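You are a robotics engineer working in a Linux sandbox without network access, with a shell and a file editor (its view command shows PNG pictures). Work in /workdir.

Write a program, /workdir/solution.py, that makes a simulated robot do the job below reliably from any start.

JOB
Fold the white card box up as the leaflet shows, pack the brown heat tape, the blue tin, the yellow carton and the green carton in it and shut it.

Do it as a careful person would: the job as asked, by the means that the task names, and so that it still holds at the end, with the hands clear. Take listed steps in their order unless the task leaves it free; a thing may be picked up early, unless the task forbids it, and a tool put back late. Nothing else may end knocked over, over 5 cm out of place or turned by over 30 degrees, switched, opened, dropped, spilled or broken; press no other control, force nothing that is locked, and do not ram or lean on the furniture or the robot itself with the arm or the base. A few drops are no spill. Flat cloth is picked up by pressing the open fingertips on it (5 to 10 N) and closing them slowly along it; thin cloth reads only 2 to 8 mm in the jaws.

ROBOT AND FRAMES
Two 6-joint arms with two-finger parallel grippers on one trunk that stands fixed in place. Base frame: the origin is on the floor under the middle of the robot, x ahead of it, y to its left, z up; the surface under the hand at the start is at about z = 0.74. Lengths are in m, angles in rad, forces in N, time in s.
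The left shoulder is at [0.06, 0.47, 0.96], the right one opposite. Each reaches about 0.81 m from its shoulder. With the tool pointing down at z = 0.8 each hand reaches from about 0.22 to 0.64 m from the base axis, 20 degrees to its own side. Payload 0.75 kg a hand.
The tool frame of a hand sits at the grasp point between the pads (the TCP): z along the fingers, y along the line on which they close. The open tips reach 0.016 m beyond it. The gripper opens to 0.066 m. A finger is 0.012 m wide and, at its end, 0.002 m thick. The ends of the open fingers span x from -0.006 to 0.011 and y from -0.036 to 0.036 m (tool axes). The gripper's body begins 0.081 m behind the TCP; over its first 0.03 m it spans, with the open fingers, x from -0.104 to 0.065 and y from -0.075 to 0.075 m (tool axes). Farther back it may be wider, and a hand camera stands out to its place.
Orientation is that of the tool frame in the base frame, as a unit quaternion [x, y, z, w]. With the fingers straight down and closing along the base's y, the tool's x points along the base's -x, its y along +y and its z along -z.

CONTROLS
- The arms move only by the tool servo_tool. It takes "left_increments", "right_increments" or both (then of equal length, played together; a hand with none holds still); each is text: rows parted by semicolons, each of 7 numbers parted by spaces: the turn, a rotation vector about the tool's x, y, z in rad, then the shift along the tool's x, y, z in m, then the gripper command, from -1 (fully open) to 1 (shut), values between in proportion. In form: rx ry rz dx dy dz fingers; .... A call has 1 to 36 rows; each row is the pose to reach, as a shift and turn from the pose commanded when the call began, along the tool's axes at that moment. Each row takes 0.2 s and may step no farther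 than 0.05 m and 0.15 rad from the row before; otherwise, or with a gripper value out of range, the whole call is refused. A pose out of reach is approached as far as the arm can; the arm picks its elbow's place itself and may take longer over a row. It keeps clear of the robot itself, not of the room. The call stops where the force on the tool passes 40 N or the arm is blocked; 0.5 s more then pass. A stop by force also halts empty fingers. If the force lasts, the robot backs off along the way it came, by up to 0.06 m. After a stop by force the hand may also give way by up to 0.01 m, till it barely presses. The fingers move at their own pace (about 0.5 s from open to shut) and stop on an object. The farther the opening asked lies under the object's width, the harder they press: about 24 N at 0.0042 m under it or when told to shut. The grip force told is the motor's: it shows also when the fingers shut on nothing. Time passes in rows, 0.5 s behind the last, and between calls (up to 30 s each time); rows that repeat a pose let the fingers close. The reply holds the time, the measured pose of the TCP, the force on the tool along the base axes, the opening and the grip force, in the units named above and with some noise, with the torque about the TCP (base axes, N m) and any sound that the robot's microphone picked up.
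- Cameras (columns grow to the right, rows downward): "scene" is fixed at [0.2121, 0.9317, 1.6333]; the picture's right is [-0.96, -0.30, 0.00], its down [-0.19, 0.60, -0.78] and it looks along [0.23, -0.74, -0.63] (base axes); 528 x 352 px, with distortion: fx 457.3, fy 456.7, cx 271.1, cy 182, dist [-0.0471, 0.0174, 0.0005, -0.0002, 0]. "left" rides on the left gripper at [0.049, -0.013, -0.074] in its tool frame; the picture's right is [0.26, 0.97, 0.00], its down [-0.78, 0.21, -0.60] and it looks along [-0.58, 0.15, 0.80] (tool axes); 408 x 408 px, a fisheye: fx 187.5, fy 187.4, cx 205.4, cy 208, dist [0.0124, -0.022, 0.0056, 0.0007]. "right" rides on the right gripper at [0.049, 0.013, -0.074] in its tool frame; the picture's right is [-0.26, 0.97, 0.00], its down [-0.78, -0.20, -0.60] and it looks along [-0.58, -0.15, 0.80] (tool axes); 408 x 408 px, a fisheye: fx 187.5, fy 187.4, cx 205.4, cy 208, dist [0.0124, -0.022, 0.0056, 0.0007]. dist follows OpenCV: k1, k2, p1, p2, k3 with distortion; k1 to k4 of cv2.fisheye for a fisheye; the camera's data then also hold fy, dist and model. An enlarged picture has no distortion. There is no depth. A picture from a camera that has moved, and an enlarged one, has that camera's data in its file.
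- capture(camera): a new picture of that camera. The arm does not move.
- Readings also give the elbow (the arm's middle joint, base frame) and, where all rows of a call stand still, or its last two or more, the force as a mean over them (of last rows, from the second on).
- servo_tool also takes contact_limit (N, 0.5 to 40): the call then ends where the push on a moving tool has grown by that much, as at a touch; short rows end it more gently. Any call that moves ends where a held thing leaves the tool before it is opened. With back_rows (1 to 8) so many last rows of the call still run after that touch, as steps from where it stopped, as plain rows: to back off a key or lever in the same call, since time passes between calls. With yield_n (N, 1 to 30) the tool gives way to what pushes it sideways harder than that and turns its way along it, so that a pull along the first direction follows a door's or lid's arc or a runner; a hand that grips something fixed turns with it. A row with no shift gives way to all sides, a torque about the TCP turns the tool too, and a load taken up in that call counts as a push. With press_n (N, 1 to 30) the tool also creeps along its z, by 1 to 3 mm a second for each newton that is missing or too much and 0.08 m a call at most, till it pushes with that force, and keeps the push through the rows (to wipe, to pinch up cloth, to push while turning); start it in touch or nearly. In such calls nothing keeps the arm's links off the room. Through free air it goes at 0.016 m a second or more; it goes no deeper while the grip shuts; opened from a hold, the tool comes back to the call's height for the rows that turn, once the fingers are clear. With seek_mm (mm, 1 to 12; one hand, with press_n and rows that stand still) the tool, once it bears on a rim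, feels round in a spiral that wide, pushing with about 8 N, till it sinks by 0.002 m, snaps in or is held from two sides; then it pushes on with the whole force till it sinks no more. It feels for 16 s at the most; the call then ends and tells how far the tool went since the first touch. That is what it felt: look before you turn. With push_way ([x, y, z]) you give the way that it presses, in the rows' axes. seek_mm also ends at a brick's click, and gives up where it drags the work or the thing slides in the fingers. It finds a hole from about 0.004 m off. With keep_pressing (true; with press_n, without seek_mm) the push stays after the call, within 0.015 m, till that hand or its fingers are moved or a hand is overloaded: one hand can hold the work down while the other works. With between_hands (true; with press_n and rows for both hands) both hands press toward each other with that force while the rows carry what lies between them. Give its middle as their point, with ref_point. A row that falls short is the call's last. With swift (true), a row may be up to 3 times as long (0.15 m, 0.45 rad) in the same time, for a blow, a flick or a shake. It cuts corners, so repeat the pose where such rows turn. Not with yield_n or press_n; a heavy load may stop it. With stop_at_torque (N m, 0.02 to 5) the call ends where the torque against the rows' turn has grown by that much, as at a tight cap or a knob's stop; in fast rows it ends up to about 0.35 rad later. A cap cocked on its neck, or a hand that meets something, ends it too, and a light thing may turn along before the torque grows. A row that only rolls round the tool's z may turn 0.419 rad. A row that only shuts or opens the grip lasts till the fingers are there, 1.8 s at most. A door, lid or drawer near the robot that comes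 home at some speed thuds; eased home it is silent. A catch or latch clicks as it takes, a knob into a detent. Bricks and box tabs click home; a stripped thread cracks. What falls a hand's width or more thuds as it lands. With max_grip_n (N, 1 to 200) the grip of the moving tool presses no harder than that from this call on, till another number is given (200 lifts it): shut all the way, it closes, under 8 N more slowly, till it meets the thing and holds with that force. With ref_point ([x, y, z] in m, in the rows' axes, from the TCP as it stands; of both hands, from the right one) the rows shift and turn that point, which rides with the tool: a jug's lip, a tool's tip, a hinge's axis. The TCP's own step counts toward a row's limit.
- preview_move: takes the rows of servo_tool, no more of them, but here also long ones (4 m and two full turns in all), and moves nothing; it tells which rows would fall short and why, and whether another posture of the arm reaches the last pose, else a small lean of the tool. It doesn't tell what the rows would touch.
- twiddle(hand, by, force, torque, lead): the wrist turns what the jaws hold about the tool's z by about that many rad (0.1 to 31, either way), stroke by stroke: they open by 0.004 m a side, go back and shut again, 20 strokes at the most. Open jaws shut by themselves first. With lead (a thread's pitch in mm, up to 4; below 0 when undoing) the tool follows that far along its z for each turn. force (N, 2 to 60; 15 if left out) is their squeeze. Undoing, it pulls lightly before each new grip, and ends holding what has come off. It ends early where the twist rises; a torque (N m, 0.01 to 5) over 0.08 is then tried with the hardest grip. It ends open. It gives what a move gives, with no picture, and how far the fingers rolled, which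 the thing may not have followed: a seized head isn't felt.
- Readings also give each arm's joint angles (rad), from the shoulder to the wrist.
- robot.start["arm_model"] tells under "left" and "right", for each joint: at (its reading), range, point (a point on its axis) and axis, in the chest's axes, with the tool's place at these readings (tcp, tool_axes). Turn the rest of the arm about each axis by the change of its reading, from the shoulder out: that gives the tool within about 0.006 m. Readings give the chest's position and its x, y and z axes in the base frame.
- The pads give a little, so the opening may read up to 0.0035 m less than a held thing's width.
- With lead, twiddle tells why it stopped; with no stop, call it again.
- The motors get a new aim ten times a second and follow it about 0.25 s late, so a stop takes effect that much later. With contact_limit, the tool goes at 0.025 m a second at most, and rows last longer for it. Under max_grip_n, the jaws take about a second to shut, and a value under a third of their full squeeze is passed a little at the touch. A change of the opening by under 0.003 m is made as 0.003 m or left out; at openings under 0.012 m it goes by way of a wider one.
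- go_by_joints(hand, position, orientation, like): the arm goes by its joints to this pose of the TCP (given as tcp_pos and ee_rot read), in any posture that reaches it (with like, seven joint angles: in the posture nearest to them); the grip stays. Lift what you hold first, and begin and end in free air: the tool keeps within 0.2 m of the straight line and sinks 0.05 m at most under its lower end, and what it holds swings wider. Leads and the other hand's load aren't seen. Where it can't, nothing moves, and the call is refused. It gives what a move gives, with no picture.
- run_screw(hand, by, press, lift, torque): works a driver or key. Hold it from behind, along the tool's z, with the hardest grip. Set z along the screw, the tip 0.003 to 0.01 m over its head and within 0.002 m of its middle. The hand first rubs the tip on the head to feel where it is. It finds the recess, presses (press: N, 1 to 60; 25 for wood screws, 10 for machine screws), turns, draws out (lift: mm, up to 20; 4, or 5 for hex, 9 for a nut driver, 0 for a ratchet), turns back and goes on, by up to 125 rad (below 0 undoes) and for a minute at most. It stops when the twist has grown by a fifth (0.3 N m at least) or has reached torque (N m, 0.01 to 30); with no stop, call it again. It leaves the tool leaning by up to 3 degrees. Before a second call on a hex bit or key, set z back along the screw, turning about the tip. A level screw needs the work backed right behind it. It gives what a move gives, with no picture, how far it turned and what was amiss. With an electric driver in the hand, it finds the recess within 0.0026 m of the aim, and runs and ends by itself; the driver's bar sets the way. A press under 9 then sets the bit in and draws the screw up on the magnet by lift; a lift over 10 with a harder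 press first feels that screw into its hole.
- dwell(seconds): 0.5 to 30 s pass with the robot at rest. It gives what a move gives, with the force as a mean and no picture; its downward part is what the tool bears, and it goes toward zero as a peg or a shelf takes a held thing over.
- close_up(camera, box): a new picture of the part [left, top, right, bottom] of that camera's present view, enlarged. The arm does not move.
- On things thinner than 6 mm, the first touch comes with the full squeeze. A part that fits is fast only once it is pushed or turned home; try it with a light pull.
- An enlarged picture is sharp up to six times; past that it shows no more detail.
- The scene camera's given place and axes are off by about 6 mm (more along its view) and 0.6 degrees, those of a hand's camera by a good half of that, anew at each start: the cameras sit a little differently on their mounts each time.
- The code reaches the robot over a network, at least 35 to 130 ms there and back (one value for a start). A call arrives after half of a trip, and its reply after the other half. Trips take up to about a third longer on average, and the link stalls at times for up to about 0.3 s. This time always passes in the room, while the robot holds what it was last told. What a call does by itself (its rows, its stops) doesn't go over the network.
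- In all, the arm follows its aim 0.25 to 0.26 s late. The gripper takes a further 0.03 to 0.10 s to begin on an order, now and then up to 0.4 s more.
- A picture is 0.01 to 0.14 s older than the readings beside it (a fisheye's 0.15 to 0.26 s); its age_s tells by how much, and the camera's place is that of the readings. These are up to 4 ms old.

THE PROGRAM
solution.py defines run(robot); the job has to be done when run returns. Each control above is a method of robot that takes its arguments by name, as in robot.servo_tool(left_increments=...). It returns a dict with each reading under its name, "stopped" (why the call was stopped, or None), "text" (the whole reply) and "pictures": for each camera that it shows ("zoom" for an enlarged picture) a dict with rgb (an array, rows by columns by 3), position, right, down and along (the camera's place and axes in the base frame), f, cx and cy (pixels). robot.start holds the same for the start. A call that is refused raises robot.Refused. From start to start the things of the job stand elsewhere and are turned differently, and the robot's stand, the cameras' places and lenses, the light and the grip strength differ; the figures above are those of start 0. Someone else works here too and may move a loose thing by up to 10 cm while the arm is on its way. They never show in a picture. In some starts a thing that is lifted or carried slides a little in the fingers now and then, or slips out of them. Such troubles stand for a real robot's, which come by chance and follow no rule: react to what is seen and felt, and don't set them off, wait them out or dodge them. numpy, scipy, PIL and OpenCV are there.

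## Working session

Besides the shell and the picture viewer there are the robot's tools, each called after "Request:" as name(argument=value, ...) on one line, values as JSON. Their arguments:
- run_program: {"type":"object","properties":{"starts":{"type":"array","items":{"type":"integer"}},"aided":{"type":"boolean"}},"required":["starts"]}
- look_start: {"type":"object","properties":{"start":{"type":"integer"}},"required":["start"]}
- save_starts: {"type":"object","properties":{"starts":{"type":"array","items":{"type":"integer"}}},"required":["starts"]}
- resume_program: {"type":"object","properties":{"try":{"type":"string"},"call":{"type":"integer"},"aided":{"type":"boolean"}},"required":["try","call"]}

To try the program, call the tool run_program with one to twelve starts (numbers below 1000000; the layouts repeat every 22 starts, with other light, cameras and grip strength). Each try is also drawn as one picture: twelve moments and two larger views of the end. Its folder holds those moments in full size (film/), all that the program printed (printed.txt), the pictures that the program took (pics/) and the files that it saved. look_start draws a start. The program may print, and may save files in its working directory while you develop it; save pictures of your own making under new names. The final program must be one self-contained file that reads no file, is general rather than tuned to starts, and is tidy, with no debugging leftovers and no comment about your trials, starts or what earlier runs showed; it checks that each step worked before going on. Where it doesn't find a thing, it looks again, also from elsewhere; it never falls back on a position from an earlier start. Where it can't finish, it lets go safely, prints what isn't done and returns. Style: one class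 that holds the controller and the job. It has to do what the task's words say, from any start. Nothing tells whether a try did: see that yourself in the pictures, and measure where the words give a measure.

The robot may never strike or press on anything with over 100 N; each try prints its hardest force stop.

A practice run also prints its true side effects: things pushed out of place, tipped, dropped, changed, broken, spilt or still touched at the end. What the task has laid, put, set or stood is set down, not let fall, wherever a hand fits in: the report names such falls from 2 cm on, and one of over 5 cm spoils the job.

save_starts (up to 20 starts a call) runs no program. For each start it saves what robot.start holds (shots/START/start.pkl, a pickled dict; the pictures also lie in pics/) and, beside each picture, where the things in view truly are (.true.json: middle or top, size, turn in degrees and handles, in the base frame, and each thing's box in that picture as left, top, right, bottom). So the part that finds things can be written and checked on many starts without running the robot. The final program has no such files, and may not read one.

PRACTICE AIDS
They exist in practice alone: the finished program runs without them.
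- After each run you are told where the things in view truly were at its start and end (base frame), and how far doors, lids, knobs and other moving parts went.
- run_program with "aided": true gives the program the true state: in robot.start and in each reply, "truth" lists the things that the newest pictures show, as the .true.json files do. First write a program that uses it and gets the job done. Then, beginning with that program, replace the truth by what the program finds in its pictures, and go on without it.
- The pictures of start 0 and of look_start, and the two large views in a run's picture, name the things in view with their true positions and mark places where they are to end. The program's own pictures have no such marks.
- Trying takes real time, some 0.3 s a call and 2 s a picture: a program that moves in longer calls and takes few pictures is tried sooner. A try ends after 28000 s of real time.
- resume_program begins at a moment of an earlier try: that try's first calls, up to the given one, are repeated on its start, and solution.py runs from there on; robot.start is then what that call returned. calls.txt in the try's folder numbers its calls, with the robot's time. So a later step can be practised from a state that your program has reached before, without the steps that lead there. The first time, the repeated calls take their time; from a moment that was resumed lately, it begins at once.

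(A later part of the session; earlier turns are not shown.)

Request:
run_program(starts=[0,1,4,8,13,18], aided=true)

```text
start 0: the program ran to its end; ended at 644 s after 227 calls; force stops 0; side effects: none; picture: runs/062_start0/film.png
truly, at the start (base frame, m): white card box middle [0.398, 0.046, 0.741], turned 152.0 degrees; brown heat tape middle [0.617, 0.249, 0.748], turned -152.0 degrees; white card box inside top [0.397, 0.044, 0.743], turned 152.0 degrees; blue tin middle [0.586, 0.148, 0.748], turned -76.0 degrees; yellow carton middle [0.558, -0.007, 0.748], turned 86.0 degrees; green carton middle [0.551, -0.087, 0.748], turned -101.0 degrees; white card box right front ear middle [0.351, 0.174, 0.741], turned to 0.0 degrees (shut 90.0, open 0.0); white card box right lid wing middle [0.235, -0.07, 0.741], turned to 0.0 degrees (shut 90.0, open 0.0); white card box lid middle [0.316, -0.11, 0.741], turned to -0.0 degrees (shut 90.0, open 0.0); white card box right back ear middle [0.267, 0.013, 0.741], turned to 0.0 degrees (shut 90.0, open 0.0); white card box back wall middle [0.356, -0.035, 0.741], turned to -0.0 degrees (shut 90.0, open 0.0); white card box lid flap middle [0.279, -0.182, 0.741], turned to 0.0 degrees (shut 90.0, open 0.0); white card box inner wall middle [0.461, 0.166, 0.741], turned to 0.0 degrees (shut 90.0, open 0.0); white card box wall top middle [0.45, 0.146, 0.741], turned to 0.0 degrees (shut 90.0, open 0.0); white card box front wall middle [0.44, 0.126, 0.741], turned to -0.0 degrees (shut 90.0, open 0.0); white card box right side middle [0.309, 0.093, 0.741], turned to 0.0 degrees (shut 90.0, open 0.0)
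truly, at the end (base frame, m): white card box middle [0.398, 0.057, 0.741], turned 173.0 degrees; brown heat tape middle [0.37, 0.087, 0.751], turned -168.0 degrees; white card box inside top [0.397, 0.056, 0.743], turned 173.0 degrees; blue tin middle [0.586, 0.148, 0.748], turned -76.0 degrees; yellow carton middle [0.558, -0.007, 0.748], turned 86.0 degrees; green carton middle [0.551, -0.087, 0.748], turned -101.0 degrees; folded pink t-shirt middle [0.451, 0.444, 0.771], turned -89.0 degrees; folded grey t-shirt middle [0.448, 0.447, 0.75], turned -91.0 degrees; white card box back wall middle [0.386, -0.033, 0.741], turned to 0.0 degrees (shut 90.0, open 0.0); white card box left back ear middle [0.486, -0.044, 0.742], turned to 0.3 degrees (shut 90.0, open 0.0); white card box lid middle [0.375, -0.117, 0.742], turned to 0.0 degrees (shut 90.0, open 0.0); white card box left lid wing middle [0.465, -0.131, 0.742], turned to 0.3 degrees (shut 90.0, open 0.0); white card box right back ear middle [0.287, -0.019, 0.742], turned to 0.3 degrees (shut 90.0, open 0.0); white card box left side middle [0.498, 0.045, 0.742], turned to 0.2 degrees (shut 90.0, open 0.0); white card box inner wall middle [0.415, 0.192, 0.742], turned to -0.0 degrees (shut 90.0, open 0.0); white card box right lid wing middle [0.285, -0.108, 0.742], turned to 0.3 degrees (shut 90.0, open 0.0)
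truly, parts that move: white card box right front ear turns from 90 (shut) to 0 (open) degrees: 0 at the start, 0 to 0.1 on the way, 0.1 at the end; white card box right lid wing turns from 90 (shut) to 0 (open) degrees: 0 at the start, 0 to 0.3 on the way, 0.3 at the end; white card box lid turns from 90 (shut) to 0 (open) degrees: -0 at the start, -0 to -0 on the way, 0 at the end; white card box right back ear turns from 90 (shut) to 0 (open) degrees: 0 at the start, 0 to 0.3 on the way, 0.3 at the end; white card box back wall turns from 90 (shut) to 0 (open) degrees: -0 at the start, -0 to -0 on the way, 0 at the end; white card box lid flap turns from 90 (shut) to 0 (open) degrees: 0 at the start, 0 to 0.6 on the way, 0.6 at the end; white card box inner wall turns from 90 (shut) to 0 (open) degrees: 0 at the start, 0 to 0 on the way, -0 at the end; white card box wall top turns from 90 (shut) to 0 (open) degrees: 0 at the start, 0 to 0 on the way, -0 at the end
packing the brown heat tape: it is not where it was
packing the brown heat tape: it has been moved
packing the brown heat tape: a move fell short
packing the brown heat tape: a move fell short
packing the brown heat tape: a move fell short
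packing the brown heat tape: a move fell short
packing the brown heat tape: a move fell short
packing the brown heat tape: a move fell short
FAIL stage 1 Trouble('packing the brown heat tape did not work')

start 1: the program ran to its end; ended at 153 s after 85 calls; force stops 0; side effects: none; picture: runs/062_start1/film.png
truly, at the start (base frame, m): white card box middle [0.35, 0.114, 0.741], turned 151.0 degrees; brown heat tape middle [0.553, 0.242, 0.748], turned -51.0 degrees; white card box inside top [0.35, 0.113, 0.743], turned 151.0 degrees; blue tin middle [0.555, 0.134, 0.748], turned 142.0 degrees; yellow carton middle [0.472, -0.051, 0.748], turned -15.0 degrees; green carton middle [0.47, -0.153, 0.748], turned 83.0 degrees; white card box left lid wing middle [0.343, -0.086, 0.741], turned to 0.0 degrees (shut 90.0, open 0.0); white card box left back ear middle [0.394, -0.013, 0.741], turned to 0.0 degrees (shut 90.0, open 0.0); white card box lid middle [0.265, -0.04, 0.741], turned to -0.0 degrees (shut 90.0, open 0.0); white card box lid flap middle [0.225, -0.11, 0.741], turned to 0.0 degrees (shut 90.0, open 0.0); white card box back wall middle [0.306, 0.035, 0.741], turned to -0.0 degrees (shut 90.0, open 0.0); brass thumb nut middle [0.275, -0.263, 0.773], turned -90.0 degrees; white card box inner wall middle [0.416, 0.232, 0.741], turned to 0.0 degrees (shut 90.0, open 0.0); folded pink t-shirt middle [0.401, 0.444, 0.771], turned -89.0 degrees; white card box wall top middle [0.405, 0.213, 0.741], turned to 0.0 degrees (shut 90.0, open 0.0); white card box front wall middle [0.395, 0.194, 0.741], turned to -0.0 degrees (shut 90.0, open 0.0)
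truly, at the end (base frame, m): white card box middle [0.384, 0.069, 0.742], turned 172.0 degrees; brown heat tape middle [0.553, 0.242, 0.748], turned -51.0 degrees; white card box inside top [0.384, 0.067, 0.743], turned 172.0 degrees; blue tin middle [0.555, 0.134, 0.748], turned 142.0 degrees; yellow carton middle [0.531, -0.046, 0.748], turned -13.0 degrees; green carton middle [0.527, -0.156, 0.748], turned 83.0 degrees; white card box lid middle [0.36, -0.106, 0.742], turned to 0.0 degrees (shut 90.0, open 0.0); white card box back wall middle [0.372, -0.021, 0.742], turned to -0.0 degrees (shut 90.0, open 0.0); white card box left lid wing middle [0.45, -0.121, 0.742], turned to 0.4 degrees (shut 90.0, open 0.0); white card box front wall middle [0.397, 0.159, 0.742], turned to 0.0 degrees (shut 90.0, open 0.0); white card box right side middle [0.285, 0.083, 0.742], turned to 0.2 degrees (shut 90.0, open 0.0); white card box left back ear middle [0.471, -0.034, 0.742], turned to 0.2 degrees (shut 90.0, open 0.0); white card box wall top middle [0.4, 0.181, 0.742], turned to -0.0 degrees (shut 90.0, open 0.0); white card box left side middle [0.484, 0.055, 0.742], turned to 0.3 degrees (shut 90.0, open 0.0); white card box lid flap middle [0.349, -0.186, 0.742], turned to 0.7 degrees (shut 90.0, open 0.0); white card box right lid wing middle [0.27, -0.096, 0.742], turned to 0.3 degrees (shut 90.0, open 0.0)
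truly, parts that move: white card box left lid wing turns from 90 (shut) to 0 (open) degrees: 0 at the start, 0 to 0.4 on the way, 0.4 at the end; white card box left back ear turns from 90 (shut) to 0 (open) degrees: 0 at the start, 0 to 0.2 on the way, 0.2 at the end; white card box lid turns from 90 (shut) to 0 (open) degrees: -0 at the start, -0 to 0.1 on the way, 0 at the end; white card box lid flap turns from 90 (shut) to 0 (open) degrees: 0 at the start, 0 to 0.7 on the way, 0.7 at the end; white card box back wall turns from 90 (shut) to 0 (open) degrees: -0 at the start, -0 to -0 on the way, -0 at the end; white card box inner wall turns from 90 (shut) to 0 (open) degrees: 0 at the start, 0 to 0 on the way, -0 at the end; white card box wall top turns from 90 (shut) to 0 (open) degrees: 0 at the start, 0 to 0 on the way, -0 at the end; white card box front wall turns from 90 (shut) to 0 (open) degrees: -0 at the start, -0 to -0 on the way, 0 at the end
FAIL stage 0 Trouble('sliding the box did not work')

start 4: the program ran to its end; ended at 279 s after 157 calls; force stops 0; side effects: none; picture: runs/062_start4/film.png
truly, at the start (base frame, m): white card box middle [0.348, 0.102, 0.741], turned 172.0 degrees; brown heat tape middle [0.591, 0.277, 0.748], turned 94.0 degrees; white card box inside top [0.348, 0.1, 0.743], turned 172.0 degrees; blue tin middle [0.525, -0.137, 0.748], turned 83.0 degrees; yellow carton middle [0.534, 0.057, 0.748], turned 42.0 degrees; green carton middle [0.511, -0.023, 0.748], turned -4.0 degrees; white card box lid flap middle [0.312, -0.153, 0.741], turned to 0.0 degrees (shut 90.0, open 0.0); white card box lid middle [0.324, -0.073, 0.741], turned to 0.0 degrees (shut 90.0, open 0.0); white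 card box left lid wing middle [0.414, -0.088, 0.741], turned to 0.0 degrees (shut 90.0, open 0.0); brass thumb nut middle [0.275, -0.263, 0.773], turned -90.0 degrees; white card box right lid wing middle [0.233, -0.062, 0.741], turned to 0.0 degrees (shut 90.0, open 0.0); white card box back wall middle [0.336, 0.012, 0.741], turned to -0.0 degrees (shut 90.0, open 0.0); white card box left back ear middle [0.435, -0.001, 0.741], turned to 0.0 degrees (shut 90.0, open 0.0); white card box right back ear middle [0.236, 0.027, 0.741], turned to 0.0 degrees (shut 90.0, open 0.0); white card box inner wall middle [0.367, 0.236, 0.741], turned to 0.0 degrees (shut 90.0, open 0.0); white card box wall top middle [0.364, 0.214, 0.741], turned to 0.0 degrees (shut 90.0, open 0.0)
truly, at the end (base frame, m): white card box middle [0.372, 0.07, 0.741], turned 173.0 degrees; brown heat tape middle [0.344, 0.101, 0.751], turned 77.0 degrees; white card box inside top [0.372, 0.068, 0.743], turned 173.0 degrees; blue tin middle [0.408, 0.097, 0.751], turned 43.0 degrees; yellow carton middle [0.339, 0.047, 0.751], turned 83.0 degrees; green carton middle [0.398, 0.044, 0.759], turned 86.0 degrees; folded pink t-shirt middle [0.401, 0.444, 0.771], turned -89.0 degrees; foam ring middle [0.393, -0.385, 0.768], turned -90.0 degrees; folded grey t-shirt middle [0.398, 0.447, 0.75], turned -91.0 degrees; foam ring middle [0.317, -0.385, 0.768], turned -90.0 degrees; large sealer lid middle [0.406, -0.385, 0.752], turned to 180.0 degrees (shut 0.0, open 180.0); large vacuum sealer middle [0.303, -0.385, 0.758], turned -90.0 degrees; brass thumb nut middle [0.275, -0.263, 0.773], turned -90.0 degrees; new heater bar middle [0.503, -0.385, 0.746], turned -90.0 degrees; white card box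 lid flap middle [0.34, -0.185, 0.742], turned to 0.3 degrees (shut 90.0, open 0.0); new rubber strip middle [0.548, -0.385, 0.747], turned -90.0 degrees
truly, parts that move: white card box lid flap turns from 90 (shut) to 0 (open) degrees: 0 at the start, 0 to 0.3 on the way, 0.3 at the end; white card box lid turns from 90 (shut) to 0 (open) degrees: 0 at the start, 0 to 0 on the way, -0 at the end; white card box left lid wing turns from 90 (shut) to 0 (open) degrees: 0 at the start, 0 to 0.2 on the way, 0.2 at the end; white card box right lid wing turns from 90 (shut) to 0 (open) degrees: 0 at the start, 0 to 0.2 on the way, 0.2 at the end; white card box back wall turns from 90 (shut) to 0 (open) degrees: -0 at the start, -0 to 0.1 on the way, 0 at the end; white card box left back ear turns from 90 (shut) to 0 (open) degrees: 0 at the start, 0 to 0.2 on the way, 0.2 at the end; white card box right back ear turns from 90 (shut) to 0 (open) degrees: 0 at the start, 0 to 0.2 on the way, 0.2 at the end; white card box inner wall turns from 90 (shut) to 0 (open) degrees: 0 at the start, 0 to 0 on the way, -0 at the end

start 8: the program ran to its end; ended at 120 s after 65 calls; force stops 0; side effects: none; picture: runs/062_start8/film.png
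truly, at the start (base frame, m): white card box middle [0.435, 0.117, 0.741], turned 156.0 degrees; brown heat tape middle [0.598, 0.202, 0.748], turned -114.0 degrees; white card box inside top [0.435, 0.116, 0.743], turned 156.0 degrees; blue tin middle [0.609, 0.037, 0.748], turned 74.0 degrees; yellow carton middle [0.551, -0.046, 0.748], turned -96.0 degrees; green carton middle [0.657, -0.188, 0.748], turned -66.0 degrees; white card box right side middle [0.343, 0.159, 0.741], turned to 0.0 degrees (shut 90.0, open 0.0); white card box right back ear middle [0.307, 0.076, 0.741], turned to 0.0 degrees (shut 90.0, open 0.0); white card box right front ear middle [0.381, 0.242, 0.741], turned to 0.0 degrees (shut 90.0, open 0.0); white card box lid flap middle [0.33, -0.117, 0.741], turned to 0.0 degrees (shut 90.0, open 0.0); white card box back wall middle [0.398, 0.035, 0.741], turned to -0.0 degrees (shut 90.0, open 0.0); white card box lid middle [0.363, -0.043, 0.741], turned to 0.0 degrees (shut 90.0, open 0.0); brass thumb nut middle [0.325, -0.313, 0.773], turned -90.0 degrees; white card box right lid wing middle [0.279, -0.008, 0.741], turned to 0.0 degrees (shut 90.0, open 0.0); white card box front wall middle [0.473, 0.2, 0.741], turned to -0.0 degrees (shut 90.0, open 0.0); white card box left lid wing middle [0.445, -0.083, 0.741], turned to 0.0 degrees (shut 90.0, open 0.0)
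truly, at the end (base frame, m): white card box middle [0.404, 0.064, 0.742], turned 173.0 degrees; brown heat tape middle [0.598, 0.202, 0.748], turned -114.0 degrees; white card box inside top [0.404, 0.063, 0.743], turned 173.0 degrees; blue tin middle [0.609, 0.037, 0.748], turned 74.0 degrees; yellow carton middle [0.551, -0.046, 0.748], turned -96.0 degrees; green carton middle [0.657, -0.188, 0.748], turned -66.0 degrees; white card box lid middle [0.382, -0.11, 0.741], turned to 0.0 degrees (shut 90.0, open 0.0); white card box back wall middle [0.393, -0.026, 0.742], turned to -0.0 degrees (shut 90.0, open 0.0); white card box left lid wing middle [0.472, -0.125, 0.742], turned to 0.3 degrees (shut 90.0, open 0.0); white card box front wall middle [0.416, 0.154, 0.742], turned to 0.0 degrees (shut 90.0, open 0.0); white card box right side middle [0.304, 0.077, 0.742], turned to 0.2 degrees (shut 90.0, open 0.0); white card box left back ear middle [0.492, -0.038, 0.742], turned to 0.2 degrees (shut 90.0, open 0.0); white card box wall top middle [0.418, 0.177, 0.742], turned to -0.0 degrees (shut 90.0, open 0.0); white card box left side middle [0.504, 0.052, 0.742], turned to 0.3 degrees (shut 90.0, open 0.0); white card box lid flap middle [0.372, -0.191, 0.742], turned to 0.5 degrees (shut 90.0, open 0.0); white card box right lid wing middle [0.291, -0.101, 0.742], turned to 0.2 degrees (shut 90.0, open 0.0)
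truly, parts that move: white card box right side turns from 90 (shut) to 0 (open) degrees: 0 at the start, 0 to 0.2 on the way, 0.2 at the end; white card box right back ear turns from 90 (shut) to 0 (open) degrees: 0 at the start, 0 to 0.2 on the way, 0.2 at the end; white card box right front ear turns from 90 (shut) to 0 (open) degrees: 0 at the start, 0 to 0 on the way, 0 at the end; white card box lid flap turns from 90 (shut) to 0 (open) degrees: 0 at the start, 0 to 0.5 on the way, 0.5 at the end; white card box back wall turns from 90 (shut) to 0 (open) degrees: -0 at the start, -0 to -0 on the way, -0 at the end; white card box lid turns from 90 (shut) to 0 (open) degrees: 0 at the start, 0 to 0.1 on the way, 0 at the end; white card box right lid wing turns from 90 (shut) to 0 (open) degrees: 0 at the start, 0 to 0.2 on the way, 0.2 at the end; white card box front wall turns from 90 (shut) to 0 (open) degrees: -0 at the start, -0 to -0 on the way, 0 at the end
FAIL stage 0 Trouble('sliding the box did not work')

start 13: the program ran to its end; ended at 195 s after 84 calls; force stops 0; side effects: none; picture: runs/062_start13/film.png
truly, at the start (base frame, m): white card box middle [0.352, 0.128, 0.741], turned 172.0 degrees; brown heat tape middle [0.521, 0.224, 0.748], turned 13.0 degrees; white card box inside top [0.352, 0.126, 0.743], turned 172.0 degrees; blue tin middle [0.553, 0.105, 0.748], turned -129.0 degrees; yellow carton middle [0.51, -0.017, 0.748], turned 174.0 degrees; green carton middle [0.525, -0.091, 0.748], turned -91.0 degrees; white card box lid flap middle [0.318, -0.127, 0.741], turned to 0.0 degrees (shut 90.0, open 0.0); white card box lid middle [0.328, -0.047, 0.741], turned to 0.0 degrees (shut 90.0, open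 0.0); white card box left lid wing middle [0.418, -0.061, 0.741], turned to 0.0 degrees (shut 90.0, open 0.0); white card box right lid wing middle [0.238, -0.037, 0.741], turned to 0.0 degrees (shut 90.0, open 0.0); brass thumb nut middle [0.275, -0.313, 0.773], turned -90.0 degrees; white card box back wall middle [0.34, 0.038, 0.741], turned to -0.0 degrees (shut 90.0, open 0.0); white card box left back ear middle [0.44, 0.025, 0.741], turned to 0.0 degrees (shut 90.0, open 0.0); white card box right back ear middle [0.241, 0.053, 0.741], turned to 0.0 degrees (shut 90.0, open 0.0); white card box front wall middle [0.365, 0.218, 0.741], turned to -0.0 degrees (shut 90.0, open 0.0); white card box wall top middle [0.368, 0.24, 0.741], turned to 0.0 degrees (shut 90.0, open 0.0)
truly, at the end (base frame, m): white card box middle [0.375, 0.071, 0.741], turned 175.0 degrees; brown heat tape middle [0.347, 0.1, 0.751], turned 7.0 degrees; white card box inside top [0.375, 0.069, 0.743], turned 175.0 degrees; blue tin middle [0.553, 0.105, 0.748], turned -129.0 degrees; yellow carton middle [0.532, -0.019, 0.748], turned 174.0 degrees; green carton middle [0.525, -0.091, 0.748], turned -91.0 degrees; folded pink t-shirt middle [0.401, 0.394, 0.771], turned -89.0 degrees; folded grey t-shirt middle [0.398, 0.397, 0.75], turned -91.0 degrees; white card box left back ear middle [0.466, -0.028, 0.742], turned to 0.1 degrees (shut 90.0, open 0.0); white card box left side middle [0.475, 0.061, 0.742], turned to 0.1 degrees (shut 90.0, open 0.0); white card box left lid wing middle [0.449, -0.116, 0.742], turned to 0.3 degrees (shut 90.0, open 0.0); white card box inner wall middle [0.388, 0.205, 0.742], turned to -0.0 degrees (shut 90.0, open 0.0); leaflet middle [0.709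, 0.085, 0.873], turned -90.0 degrees; white card box back wall middle [0.366, -0.02, 0.741], turned to 0.0 degrees (shut 90.0, open 0.0); white card box wall top middle [0.385, 0.183, 0.742], turned to -0.0 degrees (shut 90.0, open 0.0); white card box lid middle [0.358, -0.105, 0.742], turned to 0.0 degrees (shut 90.0, open 0.0)
truly, parts that move: white card box lid flap turns from 90 (shut) to 0 (open) degrees: 0 at the start, 0 to 0.3 on the way, 0.3 at the end; white card box lid turns from 90 (shut) to 0 (open) degrees: 0 at the start, 0 to 0 on the way, 0 at the end; white card box left lid wing turns from 90 (shut) to 0 (open) degrees: 0 at the start, 0 to 0.3 on the way, 0.3 at the end; white card box right lid wing turns from 90 (shut) to 0 (open) degrees: 0 at the start, 0 to 0.2 on the way, 0.2 at the end; white card box back wall turns from 90 (shut) to 0 (open) degrees: -0 at the start, -0 to -0 on the way, 0 at the end; white card box left back ear turns from 90 (shut) to 0 (open) degrees: 0 at the start, 0 to 0.1 on the way, 0.1 at the end; white card box right back ear turns from 90 (shut) to 0 (open) degrees: 0 at the start, 0 to 0.2 on the way, 0.2 at the end; white card box front wall turns from 90 (shut) to 0 (open) degrees: -0 at the start, -0 to 0.1 on the way, 0.1 at the end
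packing the brown heat tape: it is not where it was
FAIL stage 1 Trouble('the brown heat tape cannot be found')

start 18: the program ran to its end; ended at 156 s after 84 calls; force stops 0; side effects: none; picture: runs/062_start18/film.png
truly, at the start (base frame, m): white card box middle [0.318, 0.023, 0.741], turned -174.0 degrees; brown heat tape middle [0.543, 0.113, 0.748], turned 85.0 degrees; white card box inside top [0.318, 0.021, 0.743], turned -174.0 degrees; blue tin middle [0.547, -0.08, 0.748], turned -9.0 degrees; yellow carton middle [0.498, 0.007, 0.748], turned 21.0 degrees; green carton middle [0.493, -0.179, 0.748], turned 95.0 degrees; white card box lid middle [0.337, -0.152, 0.741], turned to 0.0 degrees (shut 90.0, open 0.0); white card box back wall middle [0.328, -0.067, 0.741], turned to -0.0 degrees (shut 90.0, open 0.0); white card box right lid wing middle [0.247, -0.165, 0.741], turned to 0.0 degrees (shut 90.0, open 0.0); white card box lid flap middle [0.346, -0.233, 0.741], turned to 0.0 degrees (shut 90.0, open 0.0); white card box left lid wing middle [0.428, -0.145, 0.741], turned to 0.0 degrees (shut 90.0, open 0.0); white card box right back ear middle [0.228, -0.077, 0.741], turned to 0.0 degrees (shut 90.0, open 0.0); white card box front wall middle [0.308, 0.113, 0.741], turned to -0.0 degrees (shut 90.0, open 0.0); white card box wall top middle [0.306, 0.135, 0.741], turned to 0.0 degrees (shut 90.0, open 0.0); white card box right front ear middle [0.208, 0.103, 0.741], turned to 0.0 degrees (shut 90.0, open 0.0); white card box inner wall middle [0.304, 0.157, 0.741], turned to 0.0 degrees (shut 90.0, open 0.0)
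truly, at the end (base frame, m): white card box middle [0.366, 0.061, 0.742], turned 180.0 degrees; brown heat tape middle [0.543, 0.113, 0.748], turned 85.0 degrees; white card box inside top [0.366, 0.06, 0.743], turned 180.0 degrees; blue tin middle [0.547, -0.08, 0.748], turned -9.0 degrees; yellow carton middle [0.539, 0.006, 0.748], turned 20.0 degrees; green carton middle [0.52, -0.181, 0.748], turned 95.0 degrees; white card box lid middle [0.365, -0.115, 0.742], turned to 0.0 degrees (shut 90.0, open 0.0); white card box back wall middle [0.365, -0.029, 0.742], turned to -0.0 degrees (shut 90.0, open 0.0); white card box left lid wing middle [0.456, -0.118, 0.742], turned to 0.7 degrees (shut 90.0, open 0.0); white card box front wall middle [0.366, 0.152, 0.742], turned to 0.1 degrees (shut 90.0, open 0.0); white card box wall top middle [0.366, 0.174, 0.742], turned to -0.0 degrees (shut 90.0, open 0.0); white card box left back ear middle [0.466, -0.029, 0.742], turned to 0.2 degrees (shut 90.0, open 0.0); white card box left side middle [0.466, 0.061, 0.742], turned to 0.3 degrees (shut 90.0, open 0.0); white card box lid flap middle [0.365, -0.196, 0.742], turned to 0.4 degrees (shut 90.0, open 0.0); white card box right side middle [0.265, 0.061, 0.742], turned to 0.1 degrees (shut 90.0, open 0.0); white card box right lid wing middle [0.274, -0.117, 0.742], turned to 0.2 degrees (shut 90.0, open 0.0)
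truly, parts that move: white card box lid turns from 90 (shut) to 0 (open) degrees: 0 at the start, 0 to 0 on the way, 0 at the end; white card box back wall turns from 90 (shut) to 0 (open) degrees: -0 at the start, -0 to -0 on the way, -0 at the end; white card box right lid wing turns from 90 (shut) to 0 (open) degrees: 0 at the start, 0 to 0.2 on the way, 0.2 at the end; white card box lid flap turns from 90 (shut) to 0 (open) degrees: 0 at the start, 0 to 0.4 on the way, 0.4 at the end; white card box left lid wing turns from 90 (shut) to 0 (open) degrees: 0 at the start, 0 to 0.7 on the way, 0.7 at the end; white card box right back ear turns from 90 (shut) to 0 (open) degrees: 0 at the start, 0 to 0 on the way, 0 at the end; white card box front wall turns from 90 (shut) to 0 (open) degrees: -0 at the start, -0 to 0.1 on the way, 0.1 at the end; white card box wall top turns from 90 (shut) to 0 (open) degrees: 0 at the start, 0 to 0 on the way, -0 at the end
FAIL stage 0 Trouble('sliding the box did not work')
```

```bash
cd /workdir; cat tmp/a.txt tmp/b.txt; ls -d runs/06[2-9]*
```

```text
0 ok x 0.397 [] box 9 lcam/inner@shove 8s
1 ok x 0.372 ['ye[55.0  0.0]', 'gr[45.0  0.0]'] box 7 rcam/wing+@approach 9s
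2 ok x 0.372 []  7s
3 ok x 0.372 ['bl[35.0  0.0]', 'gr[15.0  0.0]']  10s
4 ok x 0.372 ['gr[25.0  0.0]'] box 10 lcam/back ear+@approach 14s
5 ok x 0.387 [] wristbend 14 r@approach 9s
6 ok x 0.372 []  9s
7 ok x 0.397 []  11s
8 ok x 0.397 [] box 9 rrail/wing+@approach 11s
9 ok x 0.397 ['br[15.0  0.0]'] box 5 rcam/wing+@shove 12s
10 ok x 0.394 []  11s
11 ok x 0.390 ['gr[25.0  0.0]'] box 8 lcam/side+@approach 9s
12 ok x 0.397 []  8s
13 ok x 0.372 ['ye[15.0  0.0]']  9s
14 ok x 0.372 ['gr[35.0  0.0]']  10s
15 ok x 0.372 ['gr[13.0  8.0]'] box 7 rcam/wing+@approach 10s
16 ok x 0.397 []  8s
17 ok x 0.372 ['gr[24.0  6.0]']  10s
18 ok x 0.372 ['ye[45.0  0.0]', 'gr[25.0  0.0]']  13s
19 ok x 0.384 []  9s
20 ok x 0.397 []  11s
21 ok x 0.397 ['ye[ 57.0 100.0]'] I 1 rgr@approach 9s
runs/062_start0
runs/062_start1
runs/062_start13
runs/062_start18
runs/062_start4
runs/062_start8
```

```bash
cd /workdir && for d in runs/062_*; do echo $d $(ls -l --time-style=+%T $d/log.txt $d/solution.py $d/film.png | awk '{print $6}') $(ls -ltr --time-style=+%T $d/pics | awk 'NR==2{print $6} END{print $6}'); done; cat runs/062_start4/log.txt | cut -c1-170
```

```text
runs/062_start0 00:00:00 13:47:20 13:29:31 00:00:00 00:00:00
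runs/062_start1 00:00:00 13:33:43 13:29:31 00:00:00 00:00:00
runs/062_start13 00:00:00 13:34:44 13:29:53 00:00:00 00:00:00
runs/062_start18 00:00:00 13:33:46 13:29:31 00:00:00 00:00:00
runs/062_start4 00:00:00 13:37:50 13:29:53 00:00:00 00:00:00
runs/062_start8 00:00:00 13:32:55 13:29:32 00:00:00 00:00:00
#3 calibrate l 346 95 -10.0 fit 0.97/312 (T+2 +7 +2)
#6 calibrate l 345 97 -9.4 fit 0.97/236 (T+3 +5 +1)
#8 calibrate l 347 96 -8.4 fit 0.96/83 (T+1 +6 +0)
#10 calibrate l 347 96 -8.5 fit 0.99/266 (T+1 +6 +1)
#13 calibrate r 363 104 -11.6 fit 0.97/319 (T-15 -2 +4)
#16 calibrate r 350 99 -9.2 fit 0.97/224 (T-2 +3 +1)
#18 calibrate r 347 99 -8.7 fit 0.94/100 (T+1 +3 +1)
#20 calibrate r 347 99 -8.4 fit 0.98/294 (T+1 +3 +0)
#23 get_bearings l 347 98 -8.4 fit 0.97/311 (T+1 +4 +0)
  #25 find_items brown 590 268 fill 0.70 (T+1 +9 +0 tilt 0) box [215.1 204.0]
  #25 find_items blue 523 -145 fill 0.73 (T+2 +8 +0 tilt 0) box [ 208.9 -214.0]
  #25 find_items yellow 533 50 fill 0.89 (T+1 +7 +0 +2 tilt 0) box [190.3 -20.0]
  #25 find_items green 509 -29 fill 0.86 (T+2 +6 +0 +2 tilt 0) box [ 178.6 -102.0]
  plan green carton right heading -156>-156 lean 18>18 cost 6
  #28 approach green 509 -27 fill 0.90 (T+2 +4 +0 -1 tilt 0) box [ 178.3 -100.1]
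   #31 at r w 16.3/0N miss [-0.2 -0.3 -0.6] F [-3 -4  4]
   #32 shoved r w 16.3/0N miss [ 0.9 -1.5 -0.8] F [-13 -14   8]
  #34 leave green 535 -30 fill 0.90 (T+2 +4 +0 +0 tilt 0) box [204.5 -99.2]
#37 drag l 348 99 -8.6 fit 0.98/158 (T+0 +3 +1)
   #40 dragged l w 3.8/0N miss [ 2.0  2.7 -1.0] F [-9  8 11]
   #40 dragged r w 3.8/1N miss [ 4.0 -6.3 -0.4] F [2 5 1]
#42 drag l 372 67 -7.4 fit 0.98/234 (T+1 +3 +0)
CHECKPOINT making room call 44 t 93.2
  #46 find_items brown 590 268 fill 0.70 (T+1 +9 +0 tilt 0) box [190.7 227.6]
  #46 find_items blue 523 -143 fill 0.73 (T+2 +6 +0 tilt 0) box [ 176.7 -189.1]
  #46 find_items yellow 533 50 fill 0.90 (T+1 +7 +0 +0 tilt 0) box [161.8   4.0]
  #46 find_items green 536 -32 fill 0.86 (T+1 +6 +0 +2 tilt 0) box [175.0 -77.4]
  plan brown heat tape left heading 99>83 lean 12>12 cost 2
  #48 approach brown 591 271 fill 0.79 (T-0 +6 +0 tilt 0) box [191.3 230.7]
   #51 at l w 62.7/0N miss [ 0.9  1.7 -0.6] F [0 0 4]
   #52 gripped l w 45.8(47.0)/16N miss [-0.1  1.5 -1.6] F [-5  1  4]
#54 carry l 373 67 -7.3 fit 0.98/195 (T+0 +3 +0)
  #54 carry brown 347 100 fill 0.21 (T-0 +3 +2 tilt 0) box [-29.5  29.5]
   #57 down l w 45.8/16N miss [-0.1  0.7 -0.9] F [ 1 -1  6]
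  #60 leave brown 345 98 fill 0.45 (T+0 +3 +0 tilt 0) box [-31.9  27.3]
  plan blue tin right heading -105>-97 lean 24>24 cost 13
  #63 approach blue 524 -144 fill 0.74 (T+1 +7 +0 tilt 0) box [ 176.9 -190.7]
   #66 at r w 58.9/0N miss [3.9 2.5 3.1] F [-7 -4  3]
   #67 gripped r w 43.5(45.0)/16N miss [4.1 2.6 3.1] F [-5 -2  3]
#69 carry r 373 64 -7.3 fit 0.78/154 (T+0 +6 +0)
  #69 carry blue 407 84 fill 0.68 (T+3 +12 -3 tilt 0) box [32.2 24.2]
   #73 down r w 43.5/16N miss [-0.7  2.7  4.0] F [-10 -19   5]
  #76 leave blue 409 99 fill 0.90 (T+0 +5 +0 tilt 0) box [31.3 39.1]
  plan blue tin left heading 133>83 lean 12>12 cost 7
  #79 approach blue 409 99 fill 0.90 (T+0 +5 +0 tilt 0) box [31.3 39.1]
   #83 at l w 59.5/0N miss [0.7 0.2 2.1] F [-1  0  4]
   #84 gripped l w 44.2(45.0)/16N miss [1.3 1.0 1.2] F [-4  2  4]
#86 carry l 372 67 -7.3 fit 0.98/197 (T+1 +3 +0)
  #86 carry blue 407 91 fill 0.59 (T+1 +2 -0 tilt 0) box [31.5 28.6]
   #90 down l w 44.2/16N miss [ 0.3 -1.1  1.2] F [-6  5  8]
  #93 leave blue 407 89 fill 0.87 (T+0 +3 +0 tilt 0) box [31.3 26.6]
  plan yellow carton left heading 98>98 lean 18>18 cost 6
  #95 approach yellow 532 52 fill 0.67 (T+2 +5 +0 +0 tilt 0) box [160.2   6.2]
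   #98 at l w 16.3/0N miss [0.1 0.8 0.3] F [-1 -1  4]
   #99 shoved l w 16.3/0N miss [-1.8 -0.9 -1.3] F [-10  11   8]
  #101 leave yellow 522 28 fill 0.71 (T+2 +5 +0 +1 tilt 0) box [153.8 -18.8]
  plan yellow carton right heading 222>-97 lean 30>30 cost 37
  #104 approach yellow 522 28 fill 0.81 (T+2 +5 +0 +1 tilt 0) box [153.5 -19.3]
   #108 at r w 48.3/0N miss [-1.2  2.5  1.5] F [ -8 -13   4]
   #109 gripped r w 33.0(34.0)/16N miss [-0.5  2.7  1.2] F [-11 -17   5]
#111 carry r 372 64 -7.3 fit 0.91/141 (T+1 +6 +0)
  #111 carry yellow 334 36 fill 0.71 (T+3 +7 -1 -4 tilt 0) box [-33.8 -33.2]
   #115 down r w 33.3/16N miss [0.0 1.6 0.9] F [-3 -8  6]
  #118 leave yellow 338 45 fill 0.88 (T+2 +2 +0 +2 tilt 0) box [-30.4 -23.5]
  plan green carton right heading -157>-157 lean 18>18 cost 6
  #120 approach green 535 -30 fill 0.90 (T+2 +4 +0 +0 tilt 0) box [174.3 -73.3]
   #122 at r w 16.3/0N miss [ 0.2 -1.2 -0.2] F [-12 -17   5]
   #123 shoved r w 16.3/0N miss [-9.0  7.8 -0.1] F [15 16  1]
  #125 leave green 513 -19 fill 0.91 (T+3 +5 +0 +0 tilt 0) box [151.0 -64.7]
  plan green carton right heading 176>-97 lean 30>30 cost 30
  #127 approach green 513 -18 fill 0.89 (T+3 +4 +0 -1 tilt 0) box [150.9 -64.1]
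   #131 at r w 51.8/0N miss [2.0 0.4 0.5] F [ -9 -15   5]
   #132 gripped r w 37.1(38.0)/16N miss [3.3 2.9 0.9] F [5 9 1]
#134 carry r 371 66 -7.8 fit 0.82/158 (T+1 +4 +1)
  #134 carry green 394 21 fill 0.71 (T+4 +11 -3 -4 tilt 1) box [ 28.5 -41.5]
   #138 down r w 37.1/16N miss [ 4.3  2.6 10.8] F [ -9 -12  10]
  #141 leave green 407 44 fill 0.89 (T-0 +2 +9 +4 tilt 16) box [ 38.8 -16.4]
  plan green carton left heading 79>82 lean 12>12 cost 0
  #144 approach green 406 41 fill 0.92 (T+1 +5 +9 +4 tilt 16) box [ 37.9 -19.6]
   #148 at l w 51.8/0N miss [-0.5 -0.3 -0.0] F [-2  1  2]
   #149 gripped l w 37.8(38.0)/16N miss [-2.0  1.1 -3.3] F [-4  5  2]
#151 carry l 371 67 -7.8 fit 0.97/130 (T+1 +3 +1)
  #151 carry green 396 25 fill 0.51 (T+2 +10 +13 -2 tilt 15) box [ 30.7 -37.9]
   #153 down l w 37.8/16N miss [-1.0  1.6 -3.2] F [ 1 -1  4]
  #156 leave green 397 40 fill 0.95 (T+1 +4 +8 +2 tilt 15) box [ 29.5 -23.1]
CHECKPOINT packed call 157 t 279.3
CHECKPOINT end call 157 t 279.3
```

```bash
cd /workdir && grep -v "calibrate\|find_items\|^ *File\|^  *[~^]" runs/062_start1/log.txt | cut -c1-170 | head -40; grep -v "calibrate" runs/062_start0/log.txt | cut -c1-230 | sed -n '1,50p'
```

```text
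#23 get_bearings l 344 111 -29.5 fit 0.97/268 (T+6 +3 +0)
  plan yellow carton right heading -174>-174 lean 18>18 cost 6
  #30 approach yellow 465 -54 fill 0.91 (T+7 +3 +0 +0 tilt 0) box [186.1 -83.5]
   #33 at r w 16.3/0N miss [-0.2  0.3 -0.0] F [0 0 4]
   #34 shoved r w 16.3/0N miss [-2.0  0.8 -0.4] F [ -7 -15   9]
  #36 leave yellow 524 -48 fill 0.92 (T+7 +2 +0 +0 tilt 0) box [234.7 -49.6]
  plan green carton right heading -202>-202 lean 9>9 cost 3
  #38 approach green 462 -155 fill 0.90 (T+8 +2 +0 -1 tilt 0) box [ 233.2 -173.3]
   #42 at r w 16.3/0N miss [ 0.6 -0.2  0.8] F [0 0 4]
   #43 shoved r w 16.3/0N miss [ 2.4 -1.5 -0.8] F [ -7 -11   8]
  #45 leave green 519 -158 fill 0.91 (T+8 +2 +0 +1 tilt 0) box [ 284.6 -147.7]
#48 drag l 345 111 -29.6 fit 0.97/157 (T+5 +3 +1)
   #51 dragged l w 4.1/0N miss [ 2.4  7.6 -0.6] F [-11   7  11]
   #51 dragged r w 4.4/0N miss [-1.3 -1.4 -1.2] F [-6 -7 10]
#53 drag l 376 71 -18.7 fit 0.98/239 (T+7 +3 +1)
#56 drag l 376 71 -18.7 fit 0.98/176 (T+7 +3 +1)
   #59 dragged l w 3.0/0N miss [ 5.6  6.7 -0.5] F [0 7 9]
   #59 dragged r w 2.6/0N miss [-6.2  0.3 -1.0] F [-10  -7  13]
#61 drag l 378 67 -14.5 fit 0.98/242 (T+7 +3 +0)
#64 drag l 378 67 -14.4 fit 0.98/166 (T+7 +3 +0)
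   #67 dragged l w 4.4/1N miss [-2.3  2.1 -0.4] F [ 9 -2  2]
   #67 dragged r w 3.3/0N miss [-3.3 -1.5 -1.2] F [-11  -7  14]
#69 drag l 378 66 -10.3 fit 0.98/246 (T+7 +3 +0)
#72 drag l 378 66 -10.3 fit 0.97/160 (T+7 +3 +0)
   #75 dragged l w 4.4/2N miss [ 1.7  5.2 -0.4] F [11 -2  4]
   #75 dragged r w 3.3/0N miss [-4.2 -0.9 -1.0] F [-13  -9  18]
#77 drag l 378 66 -9.1 fit 0.98/247 (T+7 +3 +0)
#80 drag l 378 66 -9.1 fit 0.98/157 (T+7 +3 +0)
   #83 dragged l w 3.7/1N miss [ 0.9  2.8 -0.4] F [10  0  4]
   #83 dragged r w 4.1/0N miss [-3.2 -1.0 -1.2] F [-10  -4  16]
#85 drag l 378 66 -8.4 fit 0.98/243 (T+6 +3 +0)
Traceback (most recent call last):
<run_path>.Trouble: sliding the box did not work

  #9 left hand out of reach, approached as far as the arm can: row 1 (row 1: the arm can't take that pose from this posture; short by 0.014 m and 0.087 rad)
#31 get_bearings l 397 50 -27.0 fit 0.98/281 (T+1 -4 -1)
  #33 find_items brown 611 252 fill 0.67 (T+6 -3 +0 tilt 0) box [ 99.0 277.4]
  #33 find_items blue 582 152 fill 0.77 (T+4 -4 +0 tilt 0) box [118.7 175.6]
  #33 find_items yellow 557 -3 fill 0.88 (T+1 -4 +0 -1 tilt 0) box [166.7  26.1]
  #33 find_items green 550 -82 fill 0.86 (T+1 -5 +0 -2 tilt 0) box [196.6 -47.8]
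#36 drag l 398 52 -26.9 fit 0.98/165 (T-0 -6 -1)
   #39 dragged l w 4.8/1N miss [-2.5  4.0 -0.8] F [11 -3  3]
   #39 dragged r w 4.2/0N miss [ 0.2 -3.8 -0.8] F [ -8 -10   8]
#41 drag l 403 64 -17.9 fit 0.98/240 (T-1 -5 -0)
#44 drag l 403 64 -17.9 fit 0.98/171 (T-1 -5 -0)
   #47 dragged l w 5.3/1N miss [-3.5  1.8 -0.2] F [10 -1  3]
   #47 dragged r w 5.0/1N miss [-1.9 -3.3 -0.9] F [-10  -8  12]
#49 drag l 401 65 -12.1 fit 0.99/245 (T+0 -6 -1)
#52 drag l 401 65 -12.0 fit 0.98/162 (T+0 -6 -1)
   #55 dragged l w 4.6/1N miss [-3.0  1.6 -0.2] F [11 -1  4]
   #55 dragged r w 4.0/0N miss [-2.2 -3.4 -1.0] F [-10  -7  12]
#57 drag l 399 64 -8.6 fit 0.99/238 (T-1 -6 -0)
#60 drag l 398 64 -8.6 fit 0.98/158 (T-0 -6 -0)
   #63 dragged l w 4.4/0N miss [-4.0  2.1 -0.3] F [13 -3  5]
   #63 dragged r w 4.8/0N miss [-3.4 -3.1 -1.1] F [-11  -5  14]
#65 drag l 397 63 -6.7 fit 0.99/238 (T+1 -6 -0)
CHECKPOINT making room call 67 t 126.9
  #69 find_items brown 610 253 fill 0.71 (T+7 -4 +0 tilt 0) box [189.3 213.2]
  #69 find_items blue 583 153 fill 0.77 (T+3 -5 +0 tilt 0) box [173.5 111.1]
  #69 find_items yellow 556 -1 fill 0.89 (T+2 -6 +0 -1 tilt 0) box [165.4 -45.7]
  #69 find_items green 550 -81 fill 0.87 (T+1 -6 +0 -2 tilt 0) box [ 168.4 -125.5]
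  plan brown heat tape left heading 98>83 lean 12>12 cost 2
  #71 approach brown 614 257 fill 0.71 (T+3 -8 +0 tilt 0) box [192.8 217.7]
   #74 at l w 60.7/0N miss [-2.1  1.3 -0.5] F [-8  1  3]
   #75 gripped l w 44.9(47.0)/17N miss [-2.9  1.2 -3.9] F [ 0 -1  2]
#77 carry l 398 63 -6.7 fit 0.98/199 (T+0 -6 -0)
  #77 carry brown 370 93 fill 0.16 (T-0 -3 +3 tilt 0) box [-31.0  26.3]
   #80 down l w 44.9/16N miss [-0.8  0.7 -2.3] F [ 3 -2  6]
  #83 leave brown 371 92 fill 0.35 (T-1 -5 +0 tilt 0) box [-30.1  25.8]
#87 find_box l 396 62 -6.6 fit 0.98/311 (T+2 -5 -0)
  #90 find_items brown 369 92 fill 0.17 (T+1 -5 +3 tilt 0) box [-30.4  26.6]
  #90 find_items blue 583 154 fill 0.77 (T+3 -6 +0 tilt 0) box [175.0 112.9]
  #90 find_items yellow 557 -2 fill 0.89 (T+1 -5 +0 -1 tilt 0) box [167.2 -44.7]
  #90 find_items green 551 -81 fill 0.87 (T+0 -6 +0 -2 tilt 0) box [ 170.0 -124.3]
  #93 find_items brown 545 399 fill 0.11 (T-175 -312 +3 tilt 0) box [109.3 351.5]
  #93 find_items blue 582 153 fill 0.72 (T+4 -5 +0 tilt 0) box [174.5 112.2]
  #93 find_items yellow 557 -2 fill 0.89 (T+1 -5 +0 -1 tilt 0) box [167.2 -44.7]
  #93 find_items green 551 -81 fill 0.88 (T+0 -6 +0 -0 tilt 0) box [ 169.9 -123.9]
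  #96 find_items brown 369 92 fill 0.39 (T+1 -5 +3 tilt 0) box [-30.4  26.2]
  #96 find_items blue 582 153 fill 0.75 (T+4 -5 +0 tilt 0) box [173.9 112.2]
  #96 find_items yellow 557 -1 fill 0.60 (T+1 -6 +0 -1 tilt 0) box [167.0 -43.7]
  #96 find_items green 527 -29 fill 0.00 (T+24 -58 +0 +79 tilt 0) box [140.1 -75.0]
  #99 find_items brown 231 -118 fill 0.64 (T+139 +205 +3 tilt 0) box [-143.2 -198.0]
  #99 find_items blue 503 -119 fill 0.00 (T+83 +267 +0 tilt 0) box [ 127.5 -167.9]
```

```bash
cd /workdir && ls runs/062_start0/pics | head -30; ls runs/062_start13/pics | tail -22; grep -v "calibrate" runs/062_start13/log.txt | grep -i "brown" | cut -c1-150; cat dev/mont.py
```

```text
000_left.json
000_left.png
000_right.json
000_right.png
000_scene.json
000_scene.png
004_left.json
004_left.png
006_zoom.json
006_zoom.png
007_left.json
007_left.png
010_left.json
010_left.png
014_left.json
014_left.png
016_zoom.json
016_zoom.png
017_left.json
017_left.png
020_left.json
020_left.png
023_left.json
023_left.png
027_right.json
027_right.png
029_zoom.json
029_zoom.png
030_right.json
030_right.png
061_left.json
061_left.png
064_left.json
064_left.png
072_left.json
072_left.png
079_left.json
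079_left.png
085_left.json
085_left.png
089_left.json
089_left.png
093_right.json
093_right.png
097_left.json
097_left.png
101_right.json
101_right.png
105_left.json
105_left.png
109_right.json
109_right.png
  #25 find_items brown 518 220 fill 0.68 (T+3 +4 +0 tilt 0) box [153.7 116.3]
  #47 find_items brown 518 219 fill 0.68 (T+3 +5 +0 tilt 0) box [130.1 163.4]
  plan brown heat tape left heading 91>84 lean 12>12 cost 1
  #49 approach brown 519 223 fill 0.67 (T+2 +1 +0 tilt 0) box [130.7 167.5]
  #56 carry brown 312 85 fill 0.06 (T+37 +13 -1 tilt 0) box [-61.7   9.5]
  #62 leave brown 344 99 fill 0.32 (T+3 +1 +0 tilt 0) box [-30.9  26.9]
  #69 find_items brown 506 445 fill 0.17 (T-159 -345 +3 tilt 0) box [ 96.3 388.1]
  #72 find_items brown 491 338 fill 0.29 (T-144 -238 +3 tilt 0) box [ 91.8 279.3]
  #75 find_items brown 344 97 fill 0.26 (T+3 +3 +3 tilt 0) box [-30.5  25.7]
  #78 find_items brown 329 338 fill 0.31 (T+18 -238 +3 tilt 0) box [-69.3 264.3]
  #81 find_items brown 345 97 fill 0.25 (T+2 +3 +3 tilt 0) box [-30.0  25.8]
  #84 find_items brown 835 -374 fill 0.09 (T-488 +474 +3 tilt 0) box [ 502.7 -395.4]
<run_path>.Trouble: the brown heat tape cannot be found
import sys,cv2,glob,numpy as np,os
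# mont.py cols scale files...   -> tmp/m.png
cols=int(sys.argv[1]); sc=float(sys.argv[2]); fs=sys.argv[3:]
ims=[]
for f in fs:
    im=cv2.imread(f); im=cv2.resize(im,None,fx=sc,fy=sc,interpolation=cv2.INTER_AREA if sc<1 else cv2.INTER_CUBIC)
    cv2.putText(im,os.path.basename(f)[:-4],(3,14),0,0.5,(0,255,255),1); ims.append(im)
H=max(i.shape[0] for i in ims); W=max(i.shape[1] for i in ims)
out=np.zeros((H*((len(ims)+cols-1)//cols),W*cols,3),np.uint8)
for k,i in enumerate(ims): out[k//cols*H:k//cols*H+i.shape[0],k%cols*W:k%cols*W+i.shape[1]]=i
cv2.imwrite('/workdir/tmp/m.png',out); print(out.shape)
```

```bash
cd /workdir && p=runs/062_start13/pics; python3 dev/mont.py 3 1 $p/061_left.png $p/064_left.png $p/072_left.png $p/079_left.png $p/089_left.png $p/097_left.png; cat $p/079_left.json | head -c 700
```

```text
(816, 1224, 3)
{"position": [0.3444, 0.1653, 0.8882], "right": [0.9866, 0.1454, -0.0752], "down": [0.1522, -0.6454, 0.7486], "along": [0.0604, -0.7499, -0.6589], "f": 187.5, "cx": 205.4, "cy": 208.0, "fy": 187.4, "dist": [0.0124, -0.022, 0.0056, 0.0007], "model": "fisheye", "age_s": 0.23}
```

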